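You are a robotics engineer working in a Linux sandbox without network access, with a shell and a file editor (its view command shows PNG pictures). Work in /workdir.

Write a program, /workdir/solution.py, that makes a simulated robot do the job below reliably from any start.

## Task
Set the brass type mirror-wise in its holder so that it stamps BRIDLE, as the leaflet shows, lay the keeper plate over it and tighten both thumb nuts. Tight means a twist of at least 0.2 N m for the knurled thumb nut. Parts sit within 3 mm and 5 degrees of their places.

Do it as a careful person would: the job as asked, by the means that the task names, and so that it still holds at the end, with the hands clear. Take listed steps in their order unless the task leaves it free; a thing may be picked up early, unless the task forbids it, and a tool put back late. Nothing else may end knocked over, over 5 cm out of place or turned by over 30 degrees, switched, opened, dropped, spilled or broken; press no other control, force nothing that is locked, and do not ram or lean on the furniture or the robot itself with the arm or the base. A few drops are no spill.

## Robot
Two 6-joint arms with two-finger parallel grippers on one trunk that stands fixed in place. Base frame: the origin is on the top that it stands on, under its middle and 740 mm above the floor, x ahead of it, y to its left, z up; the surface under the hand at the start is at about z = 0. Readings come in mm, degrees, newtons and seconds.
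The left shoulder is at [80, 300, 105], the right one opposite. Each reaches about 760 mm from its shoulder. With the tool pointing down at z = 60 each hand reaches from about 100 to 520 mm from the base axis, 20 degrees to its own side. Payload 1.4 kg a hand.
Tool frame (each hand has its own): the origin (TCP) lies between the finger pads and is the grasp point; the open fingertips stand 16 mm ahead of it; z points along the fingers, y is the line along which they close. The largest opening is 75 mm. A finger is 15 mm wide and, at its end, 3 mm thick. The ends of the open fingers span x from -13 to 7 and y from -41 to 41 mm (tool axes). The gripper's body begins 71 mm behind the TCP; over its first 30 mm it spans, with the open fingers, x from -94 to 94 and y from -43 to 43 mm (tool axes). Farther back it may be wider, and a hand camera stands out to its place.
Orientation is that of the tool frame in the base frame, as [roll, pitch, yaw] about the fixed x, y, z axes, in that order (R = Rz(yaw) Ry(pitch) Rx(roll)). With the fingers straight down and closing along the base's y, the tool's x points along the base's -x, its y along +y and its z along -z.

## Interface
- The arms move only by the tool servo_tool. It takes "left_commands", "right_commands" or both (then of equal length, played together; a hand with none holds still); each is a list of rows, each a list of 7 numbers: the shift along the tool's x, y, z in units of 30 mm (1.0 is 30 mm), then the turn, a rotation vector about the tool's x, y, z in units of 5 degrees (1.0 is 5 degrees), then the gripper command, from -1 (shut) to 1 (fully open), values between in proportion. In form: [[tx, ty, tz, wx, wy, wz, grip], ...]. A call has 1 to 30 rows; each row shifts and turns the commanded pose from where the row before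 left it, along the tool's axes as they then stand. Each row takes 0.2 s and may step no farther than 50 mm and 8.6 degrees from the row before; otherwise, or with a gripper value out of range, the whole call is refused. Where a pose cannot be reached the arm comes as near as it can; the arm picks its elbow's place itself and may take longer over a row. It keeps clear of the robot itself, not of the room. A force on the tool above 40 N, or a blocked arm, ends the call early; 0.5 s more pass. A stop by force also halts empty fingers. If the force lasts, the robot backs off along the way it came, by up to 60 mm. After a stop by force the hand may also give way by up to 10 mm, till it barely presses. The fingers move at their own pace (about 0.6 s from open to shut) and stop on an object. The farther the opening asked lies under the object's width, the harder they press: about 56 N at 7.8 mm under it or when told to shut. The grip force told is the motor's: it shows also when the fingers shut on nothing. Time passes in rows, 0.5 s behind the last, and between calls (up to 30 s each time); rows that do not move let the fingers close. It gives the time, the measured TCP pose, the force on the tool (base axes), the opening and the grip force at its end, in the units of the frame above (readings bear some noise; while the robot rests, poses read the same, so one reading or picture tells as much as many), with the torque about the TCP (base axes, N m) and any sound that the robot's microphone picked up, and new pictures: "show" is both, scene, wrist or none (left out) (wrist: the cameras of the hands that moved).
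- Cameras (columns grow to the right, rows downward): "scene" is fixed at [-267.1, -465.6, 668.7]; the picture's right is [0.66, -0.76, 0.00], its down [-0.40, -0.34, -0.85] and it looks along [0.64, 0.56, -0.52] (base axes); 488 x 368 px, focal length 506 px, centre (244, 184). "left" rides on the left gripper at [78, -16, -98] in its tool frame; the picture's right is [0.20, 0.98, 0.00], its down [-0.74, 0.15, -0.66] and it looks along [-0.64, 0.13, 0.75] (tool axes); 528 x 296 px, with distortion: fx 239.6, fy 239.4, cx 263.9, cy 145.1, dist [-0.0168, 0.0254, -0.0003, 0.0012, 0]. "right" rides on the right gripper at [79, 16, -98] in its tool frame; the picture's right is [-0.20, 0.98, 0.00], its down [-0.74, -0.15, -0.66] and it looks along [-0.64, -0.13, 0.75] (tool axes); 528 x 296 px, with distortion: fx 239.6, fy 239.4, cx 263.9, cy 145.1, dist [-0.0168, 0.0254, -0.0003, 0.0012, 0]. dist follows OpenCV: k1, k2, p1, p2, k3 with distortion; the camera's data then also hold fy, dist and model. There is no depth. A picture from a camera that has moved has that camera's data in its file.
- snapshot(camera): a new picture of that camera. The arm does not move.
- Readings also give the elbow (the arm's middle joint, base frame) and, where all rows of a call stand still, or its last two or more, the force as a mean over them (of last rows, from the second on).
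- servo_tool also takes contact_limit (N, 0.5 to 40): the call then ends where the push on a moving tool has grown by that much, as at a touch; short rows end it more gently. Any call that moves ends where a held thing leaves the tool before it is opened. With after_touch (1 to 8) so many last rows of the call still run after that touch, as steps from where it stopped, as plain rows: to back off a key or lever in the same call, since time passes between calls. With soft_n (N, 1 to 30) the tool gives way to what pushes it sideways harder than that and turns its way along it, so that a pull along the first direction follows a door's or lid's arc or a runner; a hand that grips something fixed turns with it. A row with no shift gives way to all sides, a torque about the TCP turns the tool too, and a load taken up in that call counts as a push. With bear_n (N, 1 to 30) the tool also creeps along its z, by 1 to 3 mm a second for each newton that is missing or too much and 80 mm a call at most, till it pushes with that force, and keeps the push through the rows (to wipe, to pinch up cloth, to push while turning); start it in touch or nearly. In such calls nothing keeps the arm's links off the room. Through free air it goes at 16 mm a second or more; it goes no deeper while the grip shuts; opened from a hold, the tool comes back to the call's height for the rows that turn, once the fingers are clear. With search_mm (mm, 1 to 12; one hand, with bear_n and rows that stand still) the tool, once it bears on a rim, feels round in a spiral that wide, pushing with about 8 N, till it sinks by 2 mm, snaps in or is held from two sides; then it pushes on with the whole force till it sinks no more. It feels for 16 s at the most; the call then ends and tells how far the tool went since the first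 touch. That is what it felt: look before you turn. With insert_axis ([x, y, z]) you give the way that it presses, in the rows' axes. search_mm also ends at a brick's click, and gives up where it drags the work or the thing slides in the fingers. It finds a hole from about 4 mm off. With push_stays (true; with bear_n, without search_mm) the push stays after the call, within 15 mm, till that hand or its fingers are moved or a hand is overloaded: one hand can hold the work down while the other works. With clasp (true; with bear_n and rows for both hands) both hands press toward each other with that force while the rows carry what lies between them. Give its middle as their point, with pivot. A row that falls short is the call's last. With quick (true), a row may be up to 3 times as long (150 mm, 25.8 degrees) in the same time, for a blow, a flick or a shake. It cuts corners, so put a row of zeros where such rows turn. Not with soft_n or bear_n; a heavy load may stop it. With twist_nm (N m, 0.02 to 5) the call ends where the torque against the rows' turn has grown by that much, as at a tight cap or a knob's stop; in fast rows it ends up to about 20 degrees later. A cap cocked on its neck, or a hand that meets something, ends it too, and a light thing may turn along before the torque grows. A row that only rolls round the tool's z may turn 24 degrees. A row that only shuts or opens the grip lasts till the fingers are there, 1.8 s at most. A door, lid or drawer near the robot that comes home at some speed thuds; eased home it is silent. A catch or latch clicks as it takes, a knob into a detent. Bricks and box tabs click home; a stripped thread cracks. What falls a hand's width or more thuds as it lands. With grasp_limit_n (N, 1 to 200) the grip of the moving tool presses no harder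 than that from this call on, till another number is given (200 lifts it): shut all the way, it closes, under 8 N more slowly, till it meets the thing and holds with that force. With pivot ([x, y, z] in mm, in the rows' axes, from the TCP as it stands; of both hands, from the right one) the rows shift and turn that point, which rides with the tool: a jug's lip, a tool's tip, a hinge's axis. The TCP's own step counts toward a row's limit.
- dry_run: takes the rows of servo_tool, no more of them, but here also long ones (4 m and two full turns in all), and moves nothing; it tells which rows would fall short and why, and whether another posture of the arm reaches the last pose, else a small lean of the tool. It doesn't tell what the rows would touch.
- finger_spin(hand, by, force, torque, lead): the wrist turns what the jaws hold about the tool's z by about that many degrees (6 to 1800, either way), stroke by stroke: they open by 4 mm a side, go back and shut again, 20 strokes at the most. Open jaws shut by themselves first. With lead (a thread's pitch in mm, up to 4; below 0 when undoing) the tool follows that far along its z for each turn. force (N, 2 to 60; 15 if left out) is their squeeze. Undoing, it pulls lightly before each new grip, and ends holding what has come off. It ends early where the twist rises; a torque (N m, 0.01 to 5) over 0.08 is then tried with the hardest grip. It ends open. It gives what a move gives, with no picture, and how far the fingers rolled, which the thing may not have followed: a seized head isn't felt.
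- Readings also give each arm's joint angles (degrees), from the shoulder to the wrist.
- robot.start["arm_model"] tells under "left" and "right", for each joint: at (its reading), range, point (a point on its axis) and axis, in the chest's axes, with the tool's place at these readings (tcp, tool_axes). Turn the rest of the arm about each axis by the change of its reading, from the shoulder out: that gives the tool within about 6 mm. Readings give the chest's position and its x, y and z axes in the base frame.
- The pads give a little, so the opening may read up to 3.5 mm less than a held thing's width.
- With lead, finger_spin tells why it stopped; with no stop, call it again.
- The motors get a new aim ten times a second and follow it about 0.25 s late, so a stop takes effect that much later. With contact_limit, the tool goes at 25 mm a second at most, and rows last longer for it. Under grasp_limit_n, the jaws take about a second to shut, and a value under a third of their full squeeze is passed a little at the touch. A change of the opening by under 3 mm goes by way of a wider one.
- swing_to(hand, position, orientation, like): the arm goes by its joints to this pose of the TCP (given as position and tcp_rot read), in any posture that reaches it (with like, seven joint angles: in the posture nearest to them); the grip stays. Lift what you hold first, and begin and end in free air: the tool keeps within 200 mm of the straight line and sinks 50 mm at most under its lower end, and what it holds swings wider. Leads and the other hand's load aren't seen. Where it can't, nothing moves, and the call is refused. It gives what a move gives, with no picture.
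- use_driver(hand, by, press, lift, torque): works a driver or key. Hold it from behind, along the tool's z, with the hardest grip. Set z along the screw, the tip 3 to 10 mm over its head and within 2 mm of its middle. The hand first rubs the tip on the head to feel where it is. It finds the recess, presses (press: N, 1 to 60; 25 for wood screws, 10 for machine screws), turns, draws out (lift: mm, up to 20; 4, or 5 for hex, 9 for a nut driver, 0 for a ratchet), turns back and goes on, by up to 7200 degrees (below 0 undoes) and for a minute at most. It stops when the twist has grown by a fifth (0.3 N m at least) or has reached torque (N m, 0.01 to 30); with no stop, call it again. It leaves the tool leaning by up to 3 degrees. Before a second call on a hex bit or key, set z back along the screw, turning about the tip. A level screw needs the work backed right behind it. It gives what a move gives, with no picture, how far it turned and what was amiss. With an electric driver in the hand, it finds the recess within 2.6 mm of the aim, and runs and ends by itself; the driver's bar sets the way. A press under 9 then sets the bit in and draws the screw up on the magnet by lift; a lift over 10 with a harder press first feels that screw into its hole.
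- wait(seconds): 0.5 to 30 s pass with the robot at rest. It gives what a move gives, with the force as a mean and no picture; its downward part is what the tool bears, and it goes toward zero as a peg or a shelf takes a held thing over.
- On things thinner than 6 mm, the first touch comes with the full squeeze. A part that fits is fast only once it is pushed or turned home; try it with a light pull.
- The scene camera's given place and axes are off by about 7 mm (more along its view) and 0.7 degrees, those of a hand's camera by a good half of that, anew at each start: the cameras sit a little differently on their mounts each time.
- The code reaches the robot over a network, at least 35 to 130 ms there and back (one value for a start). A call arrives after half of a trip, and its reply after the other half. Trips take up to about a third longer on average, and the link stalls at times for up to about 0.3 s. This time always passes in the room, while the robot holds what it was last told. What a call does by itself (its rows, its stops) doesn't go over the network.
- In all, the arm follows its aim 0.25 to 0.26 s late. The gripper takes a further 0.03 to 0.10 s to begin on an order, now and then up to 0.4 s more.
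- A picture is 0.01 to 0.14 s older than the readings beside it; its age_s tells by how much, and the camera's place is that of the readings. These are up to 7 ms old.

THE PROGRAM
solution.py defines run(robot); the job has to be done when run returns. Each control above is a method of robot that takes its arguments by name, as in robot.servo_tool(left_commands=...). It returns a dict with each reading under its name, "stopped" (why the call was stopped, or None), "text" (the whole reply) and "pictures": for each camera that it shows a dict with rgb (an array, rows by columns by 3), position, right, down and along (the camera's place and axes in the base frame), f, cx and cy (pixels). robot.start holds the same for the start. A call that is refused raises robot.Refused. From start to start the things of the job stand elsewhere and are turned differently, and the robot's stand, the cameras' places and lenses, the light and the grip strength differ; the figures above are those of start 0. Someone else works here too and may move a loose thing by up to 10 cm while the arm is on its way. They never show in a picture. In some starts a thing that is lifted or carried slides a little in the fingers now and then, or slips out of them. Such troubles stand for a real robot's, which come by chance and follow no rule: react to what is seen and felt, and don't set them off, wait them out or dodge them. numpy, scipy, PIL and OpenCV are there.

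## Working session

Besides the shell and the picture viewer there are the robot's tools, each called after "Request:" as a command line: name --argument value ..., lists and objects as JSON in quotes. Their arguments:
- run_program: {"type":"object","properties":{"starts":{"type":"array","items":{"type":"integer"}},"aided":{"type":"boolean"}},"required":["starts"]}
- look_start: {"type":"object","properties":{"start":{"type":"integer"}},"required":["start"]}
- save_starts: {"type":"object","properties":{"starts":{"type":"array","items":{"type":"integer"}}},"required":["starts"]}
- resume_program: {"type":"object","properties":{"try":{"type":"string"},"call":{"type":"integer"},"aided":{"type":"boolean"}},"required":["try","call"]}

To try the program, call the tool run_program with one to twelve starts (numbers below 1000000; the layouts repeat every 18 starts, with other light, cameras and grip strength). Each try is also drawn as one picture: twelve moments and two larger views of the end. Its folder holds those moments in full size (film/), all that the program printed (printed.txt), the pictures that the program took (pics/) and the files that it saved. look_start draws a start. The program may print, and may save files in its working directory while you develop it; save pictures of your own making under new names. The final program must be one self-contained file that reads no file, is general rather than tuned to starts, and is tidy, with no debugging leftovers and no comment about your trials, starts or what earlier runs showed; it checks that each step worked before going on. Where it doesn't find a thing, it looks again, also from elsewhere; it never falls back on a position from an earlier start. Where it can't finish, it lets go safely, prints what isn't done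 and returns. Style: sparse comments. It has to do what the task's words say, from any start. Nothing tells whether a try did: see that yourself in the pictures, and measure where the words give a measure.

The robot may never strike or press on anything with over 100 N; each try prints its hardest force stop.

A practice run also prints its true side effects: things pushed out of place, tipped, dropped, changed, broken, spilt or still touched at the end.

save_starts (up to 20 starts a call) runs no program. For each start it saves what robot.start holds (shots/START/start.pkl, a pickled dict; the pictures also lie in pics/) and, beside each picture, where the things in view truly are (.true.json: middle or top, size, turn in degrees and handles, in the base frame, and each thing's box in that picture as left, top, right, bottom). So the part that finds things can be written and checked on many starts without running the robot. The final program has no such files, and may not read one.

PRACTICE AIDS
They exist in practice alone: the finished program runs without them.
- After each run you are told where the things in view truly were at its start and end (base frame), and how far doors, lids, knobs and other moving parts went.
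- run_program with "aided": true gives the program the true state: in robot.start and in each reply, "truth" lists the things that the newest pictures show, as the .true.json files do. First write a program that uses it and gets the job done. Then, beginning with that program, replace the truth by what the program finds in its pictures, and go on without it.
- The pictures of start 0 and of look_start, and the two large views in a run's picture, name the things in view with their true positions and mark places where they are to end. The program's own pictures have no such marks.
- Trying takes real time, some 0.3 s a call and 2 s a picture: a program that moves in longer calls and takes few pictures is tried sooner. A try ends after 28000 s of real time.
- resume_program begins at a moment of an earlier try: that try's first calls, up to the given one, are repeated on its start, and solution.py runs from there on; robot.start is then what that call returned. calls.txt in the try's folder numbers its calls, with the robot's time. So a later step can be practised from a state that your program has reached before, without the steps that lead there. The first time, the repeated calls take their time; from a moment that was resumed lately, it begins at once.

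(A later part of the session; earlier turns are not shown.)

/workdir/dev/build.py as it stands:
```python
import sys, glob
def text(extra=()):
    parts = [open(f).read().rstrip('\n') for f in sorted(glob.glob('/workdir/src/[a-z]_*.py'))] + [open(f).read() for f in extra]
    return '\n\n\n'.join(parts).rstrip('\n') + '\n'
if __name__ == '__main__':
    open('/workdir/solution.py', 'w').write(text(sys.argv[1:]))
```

Request:
run_program --starts '[4084,6006,6025,6044,6063,6082,6101,6120,6139,6158,6177,6196]' --aided true

```text
start 4084: the program ran to its end; ended at 854 s after 436 calls; force stops 0; side effects: none; picture: runs/027_start4084/film.png
truly, at the start (base frame, mm): brass letter b block middle [375.0, -146.0, 26.0], turned -2.0 degrees; brass letter r block middle [266.0, 293.0, 26.0], turned 138.0 degrees; brass letter i block middle [540.0, -49.0, 26.0], turned -47.0 degrees; brass letter d block middle [390.0, 297.0, 26.0], turned -103.0 degrees; brass letter l block middle [260.0, 80.0, 26.0], turned -53.0 degrees; brass letter e block middle [443.0, 492.0, 26.0], turned -112.0 degrees; slotted keeper plate middle [335.0, 185.0, 23.0], turned -90.0 degrees; knurled thumb nut middle [511.0, 293.0, 15.0], turned -66.0 degrees; knurled thumb nut middle [369.0, -234.0, 15.0], turned 87.0 degrees; brass letter t block middle [460.0, 370.0, 26.0], turned -97.0 degrees; brass letter h block middle [320.0, -170.0, 26.0], turned -84.0 degrees; brass letter p block middle [320.0, 440.0, 26.0], turned -95.0 degrees; steel type holder middle [465.0, 135.0, 28.0], turned -90.0 degrees; brass type work board middle [500.0, 135.0, 10.0], turned -90.0 degrees; brass type leaflet middle [679.0, 135.0, 142.0], turned -90.0 degrees
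truly, at the end (base frame, mm): brass letter b block middle [465.0, 84.0, 36.0], turned -90.0 degrees; brass letter r block middle [465.0, 104.0, 36.0], turned -90.0 degrees; brass letter i block middle [465.0, 124.0, 36.0], turned 90.0 degrees; brass letter d block middle [465.0, 144.0, 36.0], turned -90.0 degrees; brass letter l block middle [465.0, 164.0, 36.0], turned -90.0 degrees; brass letter e block middle [465.0, 185.0, 36.0], turned -91.0 degrees; slotted keeper plate middle [464.0, 136.0, 33.0], turned -90.0 degrees; knurled thumb nut middle [464.0, 35.0, 43.0], turned -130.0 degrees; knurled thumb nut middle [465.0, 235.0, 43.0], turned 168.0 degrees; brass letter p block middle [320.0, 440.0, 26.0], turned -95.0 degrees; brass letter t block middle [460.0, 370.0, 26.0], turned -97.0 degrees; brass letter h block middle [320.0, -170.0, 26.0], turned -84.0 degrees; steel type holder middle [465.0, 135.0, 28.0], turned -90.0 degrees; brass type work board middle [500.0, 135.0, 10.0], turned -90.0 degrees
[435] The type is set to stamp BRIDLE, the keeper plate is on and both nuts are tight.
[436] calls 436 real 1865s of which robot 1811s

start 6006: the program ran to its end; ended at 863 s after 399 calls; force stops 0; side effects: none; picture: runs/027_start6006/film.png
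truly, at the start (base frame, mm): brass letter b block middle [318.0, -234.0, 26.0], turned 134.0 degrees; brass letter r block middle [351.0, 424.0, 26.0], turned -66.0 degrees; brass letter i block middle [156.0, -111.0, 26.0], turned -107.0 degrees; brass letter d block middle [154.0, 306.0, 26.0], turned 64.0 degrees; brass letter l block middle [435.0, -172.0, 26.0], turned -26.0 degrees; brass letter e block middle [299.0, 76.0, 26.0], turned 1.0 degrees; slotted keeper plate middle [235.0, 185.0, 23.0], turned -90.0 degrees; knurled thumb nut middle [300.0, 357.0, 15.0], turned 135.0 degrees; knurled thumb nut middle [147.0, -25.0, 15.0], turned 67.0 degrees; brass letter t block middle [360.0, 370.0, 26.0], turned -97.0 degrees; steel type holder middle [365.0, 135.0, 28.0], turned -90.0 degrees; brass type work board middle [400.0, 135.0, 10.0], turned -90.0 degrees; brass type leaflet middle [579.0, 135.0, 142.0], turned -90.0 degrees; brass letter p block middle [220.0, 440.0, 26.0], turned -95.0 degrees; coiled belt strap middle [647.0, 276.0, 446.0], turned -113.0 degrees; coiled belt strap middle [647.0, 370.0, 449.0], turned 180.0 degrees
truly, at the end (base frame, mm): brass letter b block middle [365.0, 84.0, 36.0], turned -90.0 degrees; brass letter r block middle [365.0, 104.0, 36.0], turned -90.0 degrees; brass letter i block middle [365.0, 124.0, 36.0], turned -90.0 degrees; brass letter d block middle [365.0, 144.0, 36.0], turned -90.0 degrees; brass letter e block middle [365.0, 186.0, 36.0], turned -91.0 degrees; slotted keeper plate middle [366.0, 135.0, 33.0], turned -90.0 degrees; knurled thumb nut middle [365.0, 235.0, 43.0], turned 111.0 degrees; knurled thumb nut middle [364.0, 35.0, 43.0], turned 36.0 degrees; brass letter p block middle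 [220.0, 440.0, 26.0], turned -95.0 degrees; brass letter t block middle [360.0, 370.0, 26.0], turned -97.0 degrees; brass letter h block middle [220.0, -170.0, 26.0], turned -84.0 degrees; steel type holder middle [365.0, 135.0, 28.0], turned -90.0 degrees; brass type work board middle [400.0, 135.0, 10.0], turned -90.0 degrees; brass type leaflet middle [579.0, 135.0, 142.0], turned -90.0 degrees
[149] Setback: the E block slipped out of the hand.
[398] The type is set to stamp BRIDLE, the keeper plate is on and both nuts are tight.
[399] calls 399 real 1829s of which robot 1764s

start 6025: the program ran to its end; ended at 1152 s after 579 calls; force stops 0; side effects: none; picture: runs/027_start6025/film.png
truly, at the start (base frame, mm): brass letter b block middle [254.0, -139.0, 26.0], turned 109.0 degrees; brass letter r block middle [359.0, 461.0, 26.0], turned -55.0 degrees; brass letter i block middle [522.0, -170.0, 26.0], turned -124.0 degrees; brass letter d block middle [499.0, 468.0, 26.0], turned 22.0 degrees; brass letter l block middle [510.0, -230.0, 26.0], turned 86.0 degrees; brass letter e block middle [518.0, 258.0, 26.0], turned -82.0 degrees; slotted keeper plate middle [335.0, 135.0, 23.0], turned -90.0 degrees; knurled thumb nut middle [276.0, 309.0, 15.0], turned 15.0 degrees; knurled thumb nut middle [284.0, 25.0, 15.0], turned -97.0 degrees; brass letter t block middle [460.0, 320.0, 26.0], turned -97.0 degrees; brass letter p block middle [320.0, 390.0, 26.0], turned -95.0 degrees; steel type holder middle [465.0, 85.0, 28.0], turned -90.0 degrees; brass type work board middle [500.0, 85.0, 10.0], turned -90.0 degrees; brass type leaflet middle [679.0, 85.0, 142.0], turned -90.0 degrees
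truly, at the end (base frame, mm): brass letter b block middle [465.0, 34.0, 36.0], turned -90.0 degrees; brass letter r block middle [465.0, 54.0, 36.0], turned -90.0 degrees; brass letter i block middle [465.0, 74.0, 36.0], turned 90.0 degrees; brass letter d block middle [465.0, 94.0, 36.0], turned -90.0 degrees; brass letter l block middle [465.0, 114.0, 36.0], turned -90.0 degrees; brass letter e block middle [465.0, 136.0, 36.0], turned -90.0 degrees; slotted keeper plate middle [464.0, 84.0, 33.0], turned -90.0 degrees; knurled thumb nut middle [465.0, 185.0, 43.0], turned -67.0 degrees; knurled thumb nut middle [465.0, -15.0, 43.0], turned -128.0 degrees; brass letter p block middle [320.0, 390.0, 26.0], turned -95.0 degrees; brass letter h block middle [320.0, -220.0, 26.0], turned -84.0 degrees; brass letter t block middle [460.0, 318.0, 26.0], turned -93.0 degrees; steel type holder middle [465.0, 85.0, 28.0], turned -90.0 degrees; brass type work board middle [500.0, 85.0, 10.0], turned -90.0 degrees
[33] Setback: the B block slipped out of the hand.
[43] Setback: the B block slipped out of the hand.
[72] Setback: the B block slipped out of the hand.
[89] Setback: the B block slipped out of the hand.
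[147] Setback: the R block slipped out of the hand.
[161] Setback: the block slipped out of the hand.
[177] Setback: something was in the way of setting the block down.
[578] The type is set to stamp BRIDLE, the keeper plate is on and both nuts are tight.
[579] calls 579 real 2266s of which robot 2167s

start 6044: the program ran to its end; ended at 986 s after 496 calls; force stops 0; side effects: none; picture: runs/027_start6044/film.png
truly, at the start (base frame, mm): brass letter b block middle [532.0, -35.0, 26.0], turned -82.0 degrees; brass letter r block middle [379.0, 442.0, 26.0], turned -150.0 degrees; brass letter i block middle [502.0, -290.0, 26.0], turned 16.0 degrees; brass letter d block middle [392.0, 153.0, 26.0], turned -143.0 degrees; brass letter l block middle [407.0, -172.0, 26.0], turned 21.0 degrees; brass letter e block middle [529.0, 393.0, 26.0], turned -171.0 degrees; slotted keeper plate middle [335.0, 135.0, 23.0], turned -90.0 degrees; knurled thumb nut middle [539.0, 214.0, 15.0], turned -162.0 degrees; knurled thumb nut middle [545.0, -250.0, 15.0], turned -177.0 degrees; brass letter t block middle [460.0, 320.0, 26.0], turned -97.0 degrees; brass letter h block middle [320.0, -220.0, 26.0], turned -84.0 degrees; brass letter p block middle [320.0, 390.0, 26.0], turned -95.0 degrees; steel type holder middle [465.0, 85.0, 28.0], turned -90.0 degrees; brass type work board middle [500.0, 85.0, 10.0], turned -90.0 degrees; brass type leaflet middle [679.0, 85.0, 142.0], turned -90.0 degrees
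truly, at the end (base frame, mm): brass letter b block middle [465.0, 34.0, 36.0], turned -90.0 degrees; brass letter r block middle [465.0, 54.0, 36.0], turned -90.0 degrees; brass letter i block middle [465.0, 74.0, 36.0], turned 90.0 degrees; brass letter d block middle [465.0, 94.0, 36.0], turned -90.0 degrees; brass letter l block middle [465.0, 114.0, 36.0], turned -90.0 degrees; brass letter e block middle [465.0, 135.0, 36.0], turned -90.0 degrees; slotted keeper plate middle [464.0, 85.0, 33.0], turned -90.0 degrees; knurled thumb nut middle [465.0, -15.0, 43.0], turned 124.0 degrees; knurled thumb nut middle [465.0, 185.0, 43.0], turned 47.0 degrees; brass letter p block middle [320.0, 390.0, 26.0], turned -95.0 degrees; brass letter h block middle [320.0, -220.0, 26.0], turned -84.0 degrees; brass letter t block middle [460.0, 320.0, 26.0], turned -97.0 degrees; steel type holder middle [465.0, 85.0, 28.0], turned -90.0 degrees; brass type work board middle [500.0, 85.0, 10.0], turned -90.0 degrees
[495] The type is set to stamp BRIDLE, the keeper plate is on and both nuts are tight.
[496] calls 496 real 2031s of which robot 1981s

start 6063: the program ran to its end; ended at 1011 s after 534 calls; force stops 0; side effects: none; picture: runs/027_start6063/film.png
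truly, at the start (base frame, mm): brass letter b block middle [455.0, -140.0, 26.0], turned 31.0 degrees; brass letter r block middle [268.0, 391.0, 26.0], turned 173.0 degrees; brass letter i block middle [452.0, -296.0, 26.0], turned -57.0 degrees; brass letter d block middle [417.0, 336.0, 26.0], turned -4.0 degrees; brass letter l block middle [379.0, -286.0, 26.0], turned 37.0 degrees; brass letter e block middle [521.0, 358.0, 26.0], turned -166.0 degrees; slotted keeper plate middle [335.0, 135.0, 23.0], turned -90.0 degrees; knurled thumb nut middle [424.0, 428.0, 15.0], turned -132.0 degrees; knurled thumb nut middle [320.0, -168.0, 15.0], turned -128.0 degrees; brass letter t block middle [460.0, 320.0, 26.0], turned -97.0 degrees; brass letter h block middle [320.0, -220.0, 26.0], turned -84.0 degrees; brass letter p block middle [320.0, 390.0, 26.0], turned -95.0 degrees; steel type holder middle [465.0, 85.0, 28.0], turned -90.0 degrees; brass type work board middle [500.0, 85.0, 10.0], turned -90.0 degrees; brass type leaflet middle [679.0, 85.0, 142.0], turned -90.0 degrees
truly, at the end (base frame, mm): brass letter b block middle [465.0, 34.0, 36.0], turned -90.0 degrees; brass letter r block middle [465.0, 54.0, 36.0], turned -90.0 degrees; brass letter i block middle [465.0, 74.0, 36.0], turned 90.0 degrees; brass letter d block middle [465.0, 94.0, 36.0], turned -90.0 degrees; brass letter l block middle [464.0, 114.0, 36.0], turned -90.0 degrees; brass letter e block middle [464.0, 135.0, 36.0], turned -90.0 degrees; slotted keeper plate middle [464.0, 84.0, 33.0], turned -90.0 degrees; knurled thumb nut middle [464.0, 185.0, 43.0], turned 151.0 degrees; brass letter p block middle [320.0, 390.0, 26.0], turned -95.0 degrees; brass letter h block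 middle [320.0, -220.0, 26.0], turned -84.0 degrees; brass letter t block middle [460.0, 320.0, 26.0], turned -97.0 degrees; steel type holder middle [465.0, 85.0, 28.0], turned -90.0 degrees; brass type work board middle [500.0, 85.0, 10.0], turned -90.0 degrees
[533] The type is set to stamp BRIDLE, the keeper plate is on and both nuts are tight.
[534] calls 534 real 2074s of which robot 2022s

start 6082: the program ran to its end; ended at 842 s after 427 calls; force stops 0; side effects: none; picture: runs/027_start6082/film.png
truly, at the start (base frame, mm): brass letter b block middle [375.0, -146.0, 26.0], turned -2.0 degrees; brass letter r block middle [266.0, 293.0, 26.0], turned 138.0 degrees; brass letter i block middle [540.0, -49.0, 26.0], turned -47.0 degrees; brass letter d block middle [390.0, 297.0, 26.0], turned -103.0 degrees; brass letter l block middle [260.0, 80.0, 26.0], turned -53.0 degrees; brass letter e block middle [443.0, 492.0, 26.0], turned -112.0 degrees; slotted keeper plate middle [335.0, 185.0, 23.0], turned -90.0 degrees; knurled thumb nut middle [511.0, 293.0, 15.0], turned -66.0 degrees; knurled thumb nut middle [369.0, -234.0, 15.0], turned 87.0 degrees; brass letter t block middle [460.0, 370.0, 26.0], turned -97.0 degrees; brass letter h block middle [320.0, -170.0, 26.0], turned -84.0 degrees; brass letter p block middle [320.0, 440.0, 26.0], turned -95.0 degrees; steel type holder middle [465.0, 135.0, 28.0], turned -90.0 degrees; brass type work board middle [500.0, 135.0, 10.0], turned -90.0 degrees; brass type leaflet middle [679.0, 135.0, 142.0], turned -90.0 degrees
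truly, at the end (base frame, mm): brass letter b block middle [465.0, 84.0, 36.0], turned -90.0 degrees; brass letter r block middle [465.0, 104.0, 36.0], turned -90.0 degrees; brass letter i block middle [465.0, 124.0, 36.0], turned 90.0 degrees; brass letter d block middle [465.0, 144.0, 36.0], turned -90.0 degrees; brass letter l block middle [465.0, 164.0, 36.0], turned -90.0 degrees; brass letter e block middle [465.0, 186.0, 36.0], turned -91.0 degrees; slotted keeper plate middle [465.0, 135.0, 33.0], turned -90.0 degrees; knurled thumb nut middle [465.0, 35.0, 43.0], turned -126.0 degrees; knurled thumb nut middle [465.0, 235.0, 43.0], turned 133.0 degrees; brass letter p block middle [320.0, 440.0, 26.0], turned -95.0 degrees; brass letter t block middle [460.0, 370.0, 26.0], turned -97.0 degrees; brass letter h block middle [320.0, -170.0, 26.0], turned -84.0 degrees; steel type holder middle [465.0, 135.0, 28.0], turned -90.0 degrees; brass type work board middle [500.0, 135.0, 10.0], turned -90.0 degrees
[310] Setback: the nut was not caught.
[426] The type is set to stamp BRIDLE, the keeper plate is on and both nuts are tight.
[427] calls 427 real 1811s of which robot 1761s

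start 6101: the program ran to its end; ended at 1035 s after 501 calls; force stops 0; side effects: none; picture: runs/027_start6101/film.png
truly, at the start (base frame, mm): brass letter b block middle [292.0, 95.0, 26.0], turned 23.0 degrees; brass letter r block middle [424.0, 234.0, 26.0], turned -74.0 degrees; brass letter i block middle [305.0, 35.0, 26.0], turned -47.0 degrees; brass letter d block middle [439.0, 441.0, 26.0], turned 129.0 degrees; brass letter l block middle [447.0, -108.0, 26.0], turned -65.0 degrees; brass letter e block middle [152.0, 175.0, 26.0], turned 39.0 degrees; slotted keeper plate middle [235.0, 185.0, 23.0], turned -90.0 degrees; knurled thumb nut middle [335.0, 328.0, 15.0], turned 11.0 degrees; knurled thumb nut middle [337.0, -251.0, 15.0], turned 175.0 degrees; brass letter t block middle [360.0, 370.0, 26.0], turned -97.0 degrees; steel type holder middle [365.0, 135.0, 28.0], turned -90.0 degrees; brass type work board middle [400.0, 135.0, 10.0], turned -90.0 degrees; brass type leaflet middle [579.0, 135.0, 142.0], turned -90.0 degrees; brass letter h block middle [220.0, -170.0, 26.0], turned -84.0 degrees; coiled belt strap middle [647.0, 276.0, 446.0], turned -113.0 degrees; coiled belt strap middle [647.0, 370.0, 449.0], turned 180.0 degrees
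truly, at the end (base frame, mm): brass letter b block middle [365.0, 83.0, 36.0], turned -90.0 degrees; brass letter r block middle [365.0, 103.0, 36.0], turned -90.0 degrees; brass letter i block middle [365.0, 123.0, 36.0], turned -90.0 degrees; brass letter d block middle [365.0, 143.0, 36.0], turned -90.0 degrees; brass letter l block middle [365.0, 163.0, 36.0], turned -90.0 degrees; brass letter e block middle [365.0, 185.0, 36.0], turned -91.0 degrees; slotted keeper plate middle [366.0, 135.0, 33.0], turned -90.0 degrees; knurled thumb nut middle [365.0, 234.0, 43.0], turned -15.0 degrees; knurled thumb nut middle [365.0, 34.0, 43.0], turned -159.0 degrees; brass letter p block middle [220.0, 440.0, 26.0], turned -95.0 degrees; brass letter t block middle [360.0, 370.0, 26.0], turned -97.0 degrees; brass letter h block middle [220.0, -170.0, 26.0], turned -84.0 degrees; steel type holder middle [365.0, 134.0, 28.0], turned -90.0 degrees; brass type work board middle [400.0, 135.0, 10.0], turned -90.0 degrees; brass type leaflet middle [579.0, 135.0, 142.0], turned -90.0 degrees
[114] Setback: the D block slipped out of the hand.
[178] Setback: the E block slipped out of the hand.
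[248] Setback: the E block did not go into the pocket.
[312] Setback: the nut slipped out of the hand.
[500] The type is set to stamp BRIDLE, the keeper plate is on and both nuts are tight.
[501] calls 501 real 2207s of which robot 2139s

start 6120: the program ran to its end; ended at 828 s after 419 calls; force stops 0; side effects: none; picture: runs/027_start6120/film.png
truly, at the start (base frame, mm): brass letter b block middle [238.0, 26.0, 26.0], turned 53.0 degrees; brass letter r block middle [501.0, 318.0, 26.0], turned -38.0 degrees; brass letter i block middle [412.0, -124.0, 26.0], turned 80.0 degrees; brass letter d block middle [439.0, 458.0, 26.0], turned -64.0 degrees; brass letter l block middle [352.0, 51.0, 26.0], turned 85.0 degrees; brass letter e block middle [355.0, 187.0, 26.0], turned 27.0 degrees; slotted keeper plate middle [285.0, 185.0, 23.0], turned -90.0 degrees; knurled thumb nut middle [478.0, 207.0, 15.0], turned -5.0 degrees; knurled thumb nut middle [438.0, -254.0, 15.0], turned 26.0 degrees; brass letter t block middle [410.0, 370.0, 26.0], turned -97.0 degrees; steel type holder middle [415.0, 135.0, 28.0], turned -90.0 degrees; brass type work board middle [450.0, 135.0, 10.0], turned -90.0 degrees; brass letter p block middle [270.0, 440.0, 26.0], turned -95.0 degrees; brass type leaflet middle [629.0, 135.0, 142.0], turned -90.0 degrees
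truly, at the end (base frame, mm): brass letter b block middle [415.0, 84.0, 36.0], turned -90.0 degrees; brass letter r block middle [415.0, 104.0, 36.0], turned -90.0 degrees; brass letter i block middle [415.0, 124.0, 36.0], turned 90.0 degrees; brass letter d block middle [415.0, 144.0, 36.0], turned -90.0 degrees; brass letter l block middle [415.0, 164.0, 36.0], turned -90.0 degrees; brass letter e block middle [415.0, 185.0, 36.0], turned -90.0 degrees; slotted keeper plate middle [414.0, 134.0, 33.0], turned -90.0 degrees; knurled thumb nut middle [415.0, 35.0, 43.0], turned -34.0 degrees; knurled thumb nut middle [415.0, 235.0, 43.0], turned 2.0 degrees; brass letter p block middle [270.0, 440.0, 26.0], turned -95.0 degrees; brass letter t block middle [410.0, 370.0, 26.0], turned -97.0 degrees; brass letter h block middle [270.0, -170.0, 26.0], turned -84.0 degrees; steel type holder middle [415.0, 135.0, 28.0], turned -90.0 degrees; brass type work board middle [450.0, 135.0, 10.0], turned -90.0 degrees; brass type leaflet middle [629.0, 135.0, 142.0], turned -90.0 degrees
[418] The type is set to stamp BRIDLE, the keeper plate is on and both nuts are tight.
[419] calls 419 real 1757s of which robot 1705s

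start 6139: the program ran to its end; ended at 855 s after 428 calls; force stops 0; side effects: none; picture: runs/027_start6139/film.png
truly, at the start (base frame, mm): brass letter b block middle [438.0, -191.0, 26.0], turned -152.0 degrees; brass letter r block middle [509.0, 447.0, 26.0], turned -116.0 degrees; brass letter i block middle [469.0, -106.0, 26.0], turned 14.0 degrees; brass letter d block middle [208.0, 394.0, 26.0], turned -121.0 degrees; brass letter l block middle [342.0, -144.0, 26.0], turned -163.0 degrees; brass letter e block middle [494.0, 256.0, 26.0], turned 88.0 degrees; slotted keeper plate middle [285.0, 185.0, 23.0], turned -90.0 degrees; knurled thumb nut middle [481.0, 148.0, 15.0], turned -114.0 degrees; knurled thumb nut middle [310.0, 26.0, 15.0], turned -30.0 degrees; brass letter t block middle [410.0, 370.0, 26.0], turned -97.0 degrees; steel type holder middle [415.0, 135.0, 28.0], turned -90.0 degrees; brass type work board middle [450.0, 135.0, 10.0], turned -90.0 degrees; brass letter h block middle [270.0, -170.0, 26.0], turned -84.0 degrees; brass letter p block middle [270.0, 440.0, 26.0], turned -95.0 degrees; brass type leaflet middle [629.0, 135.0, 142.0], turned -90.0 degrees; coiled belt strap middle [697.0, 276.0, 446.0], turned -113.0 degrees
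truly, at the end (base frame, mm): brass letter b block middle [415.0, 84.0, 36.0], turned -90.0 degrees; brass letter r block middle [415.0, 104.0, 36.0], turned -90.0 degrees; brass letter i block middle [415.0, 124.0, 36.0], turned 90.0 degrees; brass letter d block middle [415.0, 144.0, 36.0], turned -90.0 degrees; brass letter l block middle [415.0, 164.0, 36.0], turned -90.0 degrees; brass letter e block middle [415.0, 185.0, 36.0], turned -90.0 degrees; slotted keeper plate middle [415.0, 136.0, 33.0], turned -90.0 degrees; knurled thumb nut middle [415.0, 235.0, 43.0], turned -155.0 degrees; knurled thumb nut middle [415.0, 35.0, 43.0], turned -73.0 degrees; brass letter p block middle [270.0, 440.0, 26.0], turned -95.0 degrees; brass letter t block middle [410.0, 370.0, 26.0], turned -97.0 degrees; brass letter h block middle [270.0, -170.0, 26.0], turned -84.0 degrees; steel type holder middle [415.0, 135.0, 28.0], turned -90.0 degrees; brass type work board middle [450.0, 135.0, 10.0], turned -90.0 degrees; brass type leaflet middle [629.0, 135.0, 142.0], turned -90.0 degrees
[427] The type is set to stamp BRIDLE, the keeper plate is on and both nuts are tight.
[428] calls 428 real 1802s of which robot 1748s

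start 6158: the program ran to its end; ended at 894 s after 453 calls; force stops 0; side effects: none; picture: runs/027_start6158/film.png
truly, at the start (base frame, mm): brass letter b block middle [428.0, -115.0, 26.0], turned 82.0 degrees; brass letter r block middle [316.0, 341.0, 26.0], turned 145.0 degrees; brass letter i block middle [445.0, -179.0, 26.0], turned -45.0 degrees; brass letter d block middle [504.0, 454.0, 26.0], turned -58.0 degrees; brass letter l block middle [277.0, 49.0, 26.0], turned -31.0 degrees; brass letter e block middle [544.0, 30.0, 26.0], turned -6.0 degrees; slotted keeper plate middle [335.0, 135.0, 23.0], turned -90.0 degrees; knurled thumb nut middle [547.0, 305.0, 15.0], turned 160.0 degrees; knurled thumb nut middle [483.0, -306.0, 15.0], turned -112.0 degrees; brass letter t block middle [460.0, 320.0, 26.0], turned -97.0 degrees; brass letter h block middle [320.0, -220.0, 26.0], turned -84.0 degrees; brass letter p block middle [320.0, 390.0, 26.0], turned -95.0 degrees; steel type holder middle [465.0, 85.0, 28.0], turned -90.0 degrees; brass type work board middle [500.0, 85.0, 10.0], turned -90.0 degrees; brass type leaflet middle [679.0, 85.0, 142.0], turned -90.0 degrees
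truly, at the end (base frame, mm): brass letter l block middle [465.0, 114.0, 36.0], turned -90.0 degrees; brass letter e block middle [465.0, 135.0, 36.0], turned -90.0 degrees; slotted keeper plate middle [465.0, 84.0, 33.0], turned -90.0 degrees; knurled thumb nut middle [465.0, 185.0, 43.0], turned 108.0 degrees; brass letter p block middle [320.0, 390.0, 26.0], turned -95.0 degrees; brass letter h block middle [320.0, -220.0, 26.0], turned -84.0 degrees; brass letter t block middle [460.0, 320.0, 26.0], turned -97.0 degrees; steel type holder middle [465.0, 85.0, 28.0], turned -90.0 degrees; brass type work board middle [500.0, 85.0, 10.0], turned -90.0 degrees
[183] Setback: the plate slipped out of the hand.
[452] The type is set to stamp BRIDLE, the keeper plate is on and both nuts are tight.
[453] calls 453 real 1933s of which robot 1872s

start 6177: the program ran to its end; ended at 821 s after 396 calls; force stops 0; side effects: none; picture: runs/027_start6177/film.png
truly, at the start (base frame, mm): brass letter b block middle [352.0, 105.0, 26.0], turned -80.0 degrees; brass letter r block middle [492.0, 451.0, 26.0], turned -101.0 degrees; brass letter i block middle [287.0, -223.0, 26.0], turned -108.0 degrees; brass letter d block middle [194.0, 343.0, 26.0], turned -13.0 degrees; brass letter l block middle [244.0, 17.0, 26.0], turned -85.0 degrees; brass letter e block middle [504.0, 161.0, 26.0], turned -173.0 degrees; slotted keeper plate middle [285.0, 185.0, 23.0], turned -90.0 degrees; knurled thumb nut middle [362.0, 497.0, 15.0], turned 95.0 degrees; knurled thumb nut middle [193.0, 44.0, 15.0], turned -158.0 degrees; brass letter t block middle [410.0, 370.0, 26.0], turned -97.0 degrees; steel type holder middle [415.0, 135.0, 28.0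], turned -90.0 degrees; brass type work board middle [450.0, 135.0, 10.0], turned -90.0 degrees; brass letter p block middle [270.0, 440.0, 26.0], turned -95.0 degrees; brass type leaflet middle [629.0, 135.0, 142.0], turned -90.0 degrees
truly, at the end (base frame, mm): brass letter b block middle [415.0, 84.0, 36.0], turned -90.0 degrees; brass letter r block middle [415.0, 104.0, 36.0], turned -90.0 degrees; brass letter i block middle [415.0, 124.0, 36.0], turned -90.0 degrees; brass letter d block middle [415.0, 144.0, 36.0], turned -90.0 degrees; brass letter l block middle [415.0, 164.0, 36.0], turned -90.0 degrees; brass letter e block middle [415.0, 185.0, 36.0], turned -90.0 degrees; slotted keeper plate middle [414.0, 135.0, 33.0], turned -90.0 degrees; knurled thumb nut middle [415.0, 235.0, 43.0], turned 68.0 degrees; knurled thumb nut middle [415.0, 35.0, 43.0], turned 162.0 degrees; brass letter p block middle [270.0, 440.0, 26.0], turned -95.0 degrees; brass letter t block middle [410.0, 370.0, 26.0], turned -97.0 degrees; brass letter h block middle [270.0, -170.0, 26.0], turned -84.0 degrees; steel type holder middle [415.0, 135.0, 28.0], turned -90.0 degrees; brass type work board middle [450.0, 135.0, 10.0], turned -90.0 degrees
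[395] The type is set to stamp BRIDLE, the keeper plate is on and both nuts are tight.
[396] calls 396 real 1763s of which robot 1716s

start 6196: the program ran to its end; ended at 868 s after 425 calls; force stops 0; side effects: none; picture: runs/027_start6196/film.png
truly, at the start (base frame, mm): brass letter b block middle [432.0, -147.0, 26.0], turned 103.0 degrees; brass letter r block middle [483.0, 177.0, 26.0], turned 128.0 degrees; brass letter i block middle [174.0, 18.0, 26.0], turned -149.0 degrees; brass letter d block middle [369.0, 444.0, 26.0], turned 14.0 degrees; brass letter l block middle [197.0, 118.0, 26.0], turned -139.0 degrees; brass letter e block middle [211.0, 416.0, 26.0], turned 5.0 degrees; slotted keeper plate middle [285.0, 185.0, 23.0], turned -90.0 degrees; knurled thumb nut middle [451.0, 517.0, 15.0], turned 28.0 degrees; knurled thumb nut middle [470.0, -89.0, 15.0], turned 57.0 degrees; brass letter p block middle [270.0, 440.0, 26.0], turned -95.0 degrees; brass letter h block middle [270.0, -170.0, 26.0], turned -84.0 degrees; brass letter t block middle [410.0, 370.0, 26.0], turned -97.0 degrees; steel type holder middle [415.0, 135.0, 28.0], turned -90.0 degrees; brass type work board middle [450.0, 135.0, 10.0], turned -90.0 degrees
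truly, at the end (base frame, mm): brass letter b block middle [415.0, 84.0, 36.0], turned -90.0 degrees; brass letter r block middle [415.0, 104.0, 36.0], turned -90.0 degrees; brass letter i block middle [415.0, 124.0, 36.0], turned -90.0 degrees; brass letter d block middle [415.0, 144.0, 36.0], turned -90.0 degrees; brass letter l block middle [414.0, 164.0, 36.0], turned -90.0 degrees; brass letter e block middle [415.0, 186.0, 36.0], turned -90.0 degrees; slotted keeper plate middle [414.0, 135.0, 33.0], turned -90.0 degrees; knurled thumb nut middle [415.0, 235.0, 43.0], turned -40.0 degrees; knurled thumb nut middle [414.0, 35.0, 43.0], turned 46.0 degrees; brass letter p block middle [270.0, 440.0, 26.0], turned -95.0 degrees; brass letter t block middle [410.0, 370.0, 26.0], turned -97.0 degrees; steel type holder middle [414.0, 135.0, 28.0], turned -90.0 degrees; brass type work board middle [450.0, 135.0, 10.0], turned -90.0 degrees; brass type leaflet middle [629.0, 135.0, 142.0], turned -90.0 degrees
[424] The type is set to stamp BRIDLE, the keeper plate is on and both nuts are tight.
[425] calls 425 real 1836s of which robot 1783s
```

```bash
cd /workdir; python3 dev/build.py; for s in 6044 6082; do echo == $s; grep -E '^====|stroke -?[0-9]|Setback|stopped|sound' runs/027_start$s/log.txt | sed -n '/fasten (-100/,$p' | cut -c1-150; done; for s in 6006 6063 6158; do echo == $s; grep '     true' runs/027_start$s/log.txt | tail -4 | cut -c1-420; done
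```

```text
== 6044
==== [357] fasten (-100.0,) t=1429
   stroke -184..-384 -> (np.int64(-384), False) M 0.1 open 26.2 err [-0.25 -0.57  0.75  0.34  0.17 -1.03]
   stroke -184..-384 -> (np.int64(-384), False) M 0.03 open 25.6 err [ 0.74 -0.33  2.38 -0.03 -0.41 -0.51]
   stroke -184..-384 -> (np.int64(-384), False) M -0.01 open 26.2 err [ 0.12  0.1   1.15 -0.13 -0.37 -0.59]
   stroke -184..-384 -> (np.int64(-384), False) M 0.07 open 25.2 err [ 0.46 -0.12 -0.63  0.22 -0.32 -0.79]
   stroke -184..-384 -> (np.int64(-384), False) M 0.03 open 26.4 err [ 0.36 -0.08  0.5   0.16 -0.19 -0.97]
   stroke -184..-384 -> (np.int64(-384), False) M 0.07 open 25.3 err [ 0.47 -1.68  0.69  0.09 -0.37 -1.11]
   stroke -184..-384 -> (np.int64(-384), False) M 0.05 open 26.6 err [-0.11 -0.56 -1.52  0.27  0.3  -1.05]
   stroke -184..-384 -> (np.int64(-384), False) M 0.07 open 25.7 err [ 0.26 -1.25  2.33 -0.13 -0.37 -0.48]
   stroke -184..-384 -> (np.int64(-384), False) M 0.04 open 26.3 err [ 0.59 -0.    1.71  0.18 -0.4  -0.48]
   stroke -184..-384 -> (np.int64(-384), False) M 0.07 open 25.6 err [ 0.55  0.75 -0.38  0.38 -0.18 -0.73]
   [468] stopped: stopped in row 25 (left hand): the torque grew by the amount asked; the commanded pose is now the measured one
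   [468] extra: {'stopped in row 25 (left hand)': 'the torque grew by the amount asked; the commanded pose is now the measured one'}
   stroke -184..-384 -> (np.float64(-382.48042371424964), True) M 0.42 open 26.0 err [ 0.52 -0.51  1.43  0.48 -0.29 -3.4 ]
==== [477] fasten (100.0,) t=1969
   [486] stopped: stopped in row 2 (right hand): the torque grew by the amount asked; the commanded pose is now the measured one
   [486] extra: {'stopped in row 2 (right hand)': 'the torque grew by the amount asked; the commanded pose is now the measured one'}
   stroke -168..-304 -> (np.float64(-187.05514146252472), True) M 0.47 open 25.2 err [-0.14 -1.57  1.36 -0.65  0.46 -3.74]
== 6082
==== [301] fasten (-100.0,) t=1274
>>>> [310] Setback: the nut was not caught.
   stroke -168..-392 -> (np.int64(-392), False) M 0.06 open 26.2 err [ 0.01 -1.72  1.43  0.16 -0.09 -0.75]
   stroke -168..-392 -> (np.int64(-392), False) M 0.03 open 26.2 err [ 0.29 -0.4   1.12 -0.   -0.33 -0.29]
   stroke -168..-392 -> (np.int64(-392), False) M 0.0 open 25.5 err [-0.1  -0.45 -0.71 -0.16 -0.   -0.6 ]
   stroke -168..-392 -> (np.int64(-392), False) M 0.04 open 25.1 err [ 0.03 -1.69 -0.3  -0.16  0.   -0.8 ]
   stroke -168..-392 -> (np.int64(-392), False) M 0.04 open 26.2 err [ 0.53 -1.12  1.5  -0.26 -0.16 -0.49]
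   stroke -168..-392 -> (np.int64(-392), False) M 0.05 open 26.4 err [ 0.65 -2.66  1.29  0.03 -0.45 -0.76]
   stroke -168..-392 -> (np.int64(-392), False) M 0.07 open 26.1 err [ 0.61 -1.12  0.66 -0.01 -0.3  -1.04]
   stroke -168..-392 -> (np.int64(-392), False) M 0.04 open 25.6 err [-0.01 -0.36  0.4  -0.08 -0.04 -0.6 ]
   stroke -168..-392 -> (np.int64(-392), False) M 0.01 open 25.0 err [ 0.29 -0.85  0.03  0.14 -0.06 -0.73]
   [396] stopped: stopped in row 22 (left hand): the torque grew by the amount asked; the commanded pose is now the measured one
   [396] extra: {'stopped in row 22 (left hand)': 'the torque grew by the amount asked; the commanded pose is now the measured one'}
   stroke -168..-392 -> (np.float64(-358.594245756164), True) M 0.48 open 25.0 err [ 1.   -1.72 -0.63 -0.18 -0.4  -4.21]
==== [408] fasten (100.0,) t=1753
   [415] stopped: stopped in row 2 (left hand): the torque grew by the amount asked; the commanded pose is now the measured one
   [415] extra: {'stopped in row 2 (left hand)': 'the torque grew by the amount asked; the commanded pose is now the measured one'}
   [420] stopped: stopped in row 2 (left hand): the torque grew by the amount asked; the commanded pose is now the measured one
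   [420] extra: {'stopped in row 2 (left hand)': 'the torque grew by the amount asked; the commanded pose is now the measured one'}
   stroke -232..-376 -> (np.float64(-256.9216960342578), True) M 0.48 open 25.3 err [-1.54 -0.86  0.76  0.64  0.25 -4.  ]
== 6006
     true [365.0, 135.0, 28.0] -90.0 [('B', 51.0, 0.0, 36.0, -90.0, 0), ('R', 31.0, 0.0, 36.0, -90.0, 0), ('I', 11.0, 0.0, 36.0, -90.0, 0), ('D', -9.0, 0.0, 36.0, -90.0, 0), ('L', -29.0, 0.0, 36.0, -90.0, 0), ('E', -51.0, 0.0, 36.0, -91.0, 0), ('plate', 1.0, 1.0, 33.0, -90.0, 0)]
     true [365.0, 135.0, 28.0] -90.0 [('B', 51.0, 0.0, 36.0, -90.0, 0), ('R', 31.0, 0.0, 36.0, -90.0, 0), ('I', 11.0, 0.0, 36.0, -90.0, 0), ('D', -9.0, 0.0, 36.0, -90.0, 0), ('L', -29.0, 0.0, 36.0, -90.0, 0), ('E', -51.0, 0.0, 36.0, -91.0, 0), ('plate', 1.0, 1.0, 33.0, -90.0, 0), ('nut', 100.0, 0.0, 43.0, 44.0, 0)]
     true [365.0, 135.0, 28.0] -90.0 [('B', 51.0, 0.0, 36.0, -90.0, 0), ('R', 31.0, 0.0, 36.0, -90.0, 0), ('I', 11.0, 0.0, 36.0, -90.0, 0), ('D', -9.0, 0.0, 36.0, -90.0, 0), ('L', -29.0, 0.0, 36.0, -90.0, 0), ('E', -51.0, 0.0, 36.0, -91.0, 0), ('plate', 0.0, 1.0, 33.0, -90.0, 0), ('nut', -100.0, 0.0, 43.0, 111.0, 0), ('nut', 100.0, -1.0, 43.0, 44.0, 0)]
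     true [365.0, 135.0, 28.0] -90.0 [('B', 51.0, 0.0, 36.0, -90.0, 0), ('R', 31.0, 0.0, 36.0, -90.0, 0), ('I', 11.0, 0.0, 36.0, -90.0, 0), ('D', -9.0, 0.0, 36.0, -90.0, 0), ('L', -29.0, 0.0, 36.0, -90.0, 0), ('E', -51.0, 0.0, 36.0, -91.0, 0), ('plate', 0.0, 1.0, 33.0, -90.0, 0), ('nut', -100.0, 0.0, 43.0, 111.0, 0), ('nut', 100.0, -1.0, 43.0, 36.0, 0)]
== 6063
     true [465.0, 85.0, 28.0] -90.0 [('B', 51.0, 0.0, 36.0, -90.0, 0), ('R', 31.0, 0.0, 36.0, -90.0, 0), ('I', 11.0, 0.0, 36.0, 90.0, 0), ('D', -9.0, 0.0, 36.0, -90.0, 0), ('L', -29.0, 0.0, 36.0, -90.0, 0), ('E', -50.0, 0.0, 36.0, -90.0, 0), ('plate', 0.0, -1.0, 33.0, -90.0, 0)]
     true [465.0, 85.0, 28.0] -90.0 [('B', 51.0, 0.0, 36.0, -90.0, 0), ('R', 31.0, 0.0, 36.0, -90.0, 0), ('I', 11.0, 0.0, 36.0, 90.0, 0), ('D', -9.0, 0.0, 36.0, -90.0, 0), ('L', -29.0, 0.0, 36.0, -90.0, 0), ('E', -50.0, 0.0, 36.0, -90.0, 0), ('plate', 1.0, -1.0, 33.0, -90.0, 0), ('nut', 100.0, 0.0, 43.0, -93.0, 0)]
     true [465.0, 85.0, 28.0] -90.0 [('B', 51.0, 0.0, 36.0, -90.0, 0), ('R', 31.0, 0.0, 36.0, -90.0, 0), ('I', 11.0, 0.0, 36.0, 90.0, 0), ('D', -9.0, 0.0, 36.0, -90.0, 0), ('L', -29.0, 0.0, 36.0, -90.0, 0), ('E', -50.0, -1.0, 36.0, -90.0, 0), ('plate', 1.0, -1.0, 33.0, -90.0, 0), ('nut', -100.0, -1.0, 43.0, 151.0, 0), ('nut', 100.0, 0.0, 43.0, -92.0, 0)]
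     true [465.0, 85.0, 28.0] -90.0 [('B', 51.0, 0.0, 36.0, -90.0, 0), ('R', 31.0, 0.0, 36.0, -90.0, 0), ('I', 11.0, 0.0, 36.0, 90.0, 0), ('D', -9.0, 0.0, 36.0, -90.0, 0), ('L', -29.0, -1.0, 36.0, -90.0, 0), ('E', -50.0, -1.0, 36.0, -90.0, 0), ('plate', 1.0, -1.0, 33.0, -90.0, 0), ('nut', -100.0, -1.0, 43.0, 151.0, 0), ('nut', 100.0, 0.0, 43.0, -93.0, 0)]
== 6158
     true [465.0, 85.0, 28.0] -90.0 [('B', 51.0, 1.0, 36.0, -90.0, 0), ('R', 31.0, 1.0, 36.0, -90.0, 0), ('I', 11.0, 0.0, 36.0, -90.0, 0), ('D', -9.0, 1.0, 36.0, -90.0, 0), ('L', -29.0, 1.0, 36.0, -90.0, 0), ('E', -50.0, 0.0, 36.0, -90.0, 0), ('plate', 1.0, 1.0, 33.0, -90.0, 0)]
     true [465.0, 85.0, 28.0] -90.0 [('B', 51.0, 0.0, 36.0, -90.0, 0), ('R', 31.0, 1.0, 36.0, -90.0, 0), ('I', 11.0, 1.0, 36.0, -90.0, 0), ('D', -9.0, 1.0, 36.0, -90.0, 0), ('L', -29.0, 1.0, 36.0, -90.0, 0), ('E', -50.0, 1.0, 36.0, -90.0, 0), ('plate', 1.0, 0.0, 33.0, -90.0, 0), ('nut', 100.0, 0.0, 43.0, -79.0, 0)]
     true [465.0, 85.0, 28.0] -90.0 [('B', 51.0, 0.0, 36.0, -90.0, 0), ('R', 31.0, 0.0, 36.0, -90.0, 0), ('I', 11.0, 0.0, 36.0, -90.0, 0), ('D', -9.0, 1.0, 36.0, -90.0, 0), ('L', -29.0, 0.0, 36.0, -90.0, 0), ('E', -50.0, 0.0, 36.0, -90.0, 0), ('plate', 1.0, 0.0, 33.0, -90.0, 0), ('nut', -100.0, 0.0, 43.0, 108.0, 0), ('nut', 100.0, 0.0, 43.0, -79.0, 0)]
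     true [465.0, 85.0, 28.0] -90.0 [('B', 51.0, 0.0, 36.0, -90.0, 0), ('R', 31.0, 0.0, 36.0, -90.0, 0), ('I', 11.0, 0.0, 36.0, -90.0, 0), ('D', -9.0, 0.0, 36.0, -90.0, 0), ('L', -29.0, 0.0, 36.0, -90.0, 0), ('E', -50.0, 0.0, 36.0, -90.0, 0), ('plate', 1.0, 0.0, 33.0, -90.0, 0), ('nut', -100.0, 0.0, 43.0, 108.0, 0), ('nut', 100.0, 0.0, 43.0, -83.0, 0)]
```

```bash
cd /workdir && python3 dev/build.py && wc -l solution.py src/* && awk 'length>120' solution.py | wc -l && grep -n "open(\|np.load\|imread\|pickle\|truth" solution.py | head; python3 -m pyflakes solution.py 2>&1 | head; ls
```

```text
  2244 solution.py
   203 src/a_geom.py
   196 src/b_shapes.py
   356 src/c_vision.py
   448 src/d_world.py
   294 src/e_arm.py
   408 src/f_job.py
   327 src/g_steps.py
  4476 total
0
python3.13: No module named pyflakes
dev
lay.py
pics
runs
shots
solution.py
src
start0
```

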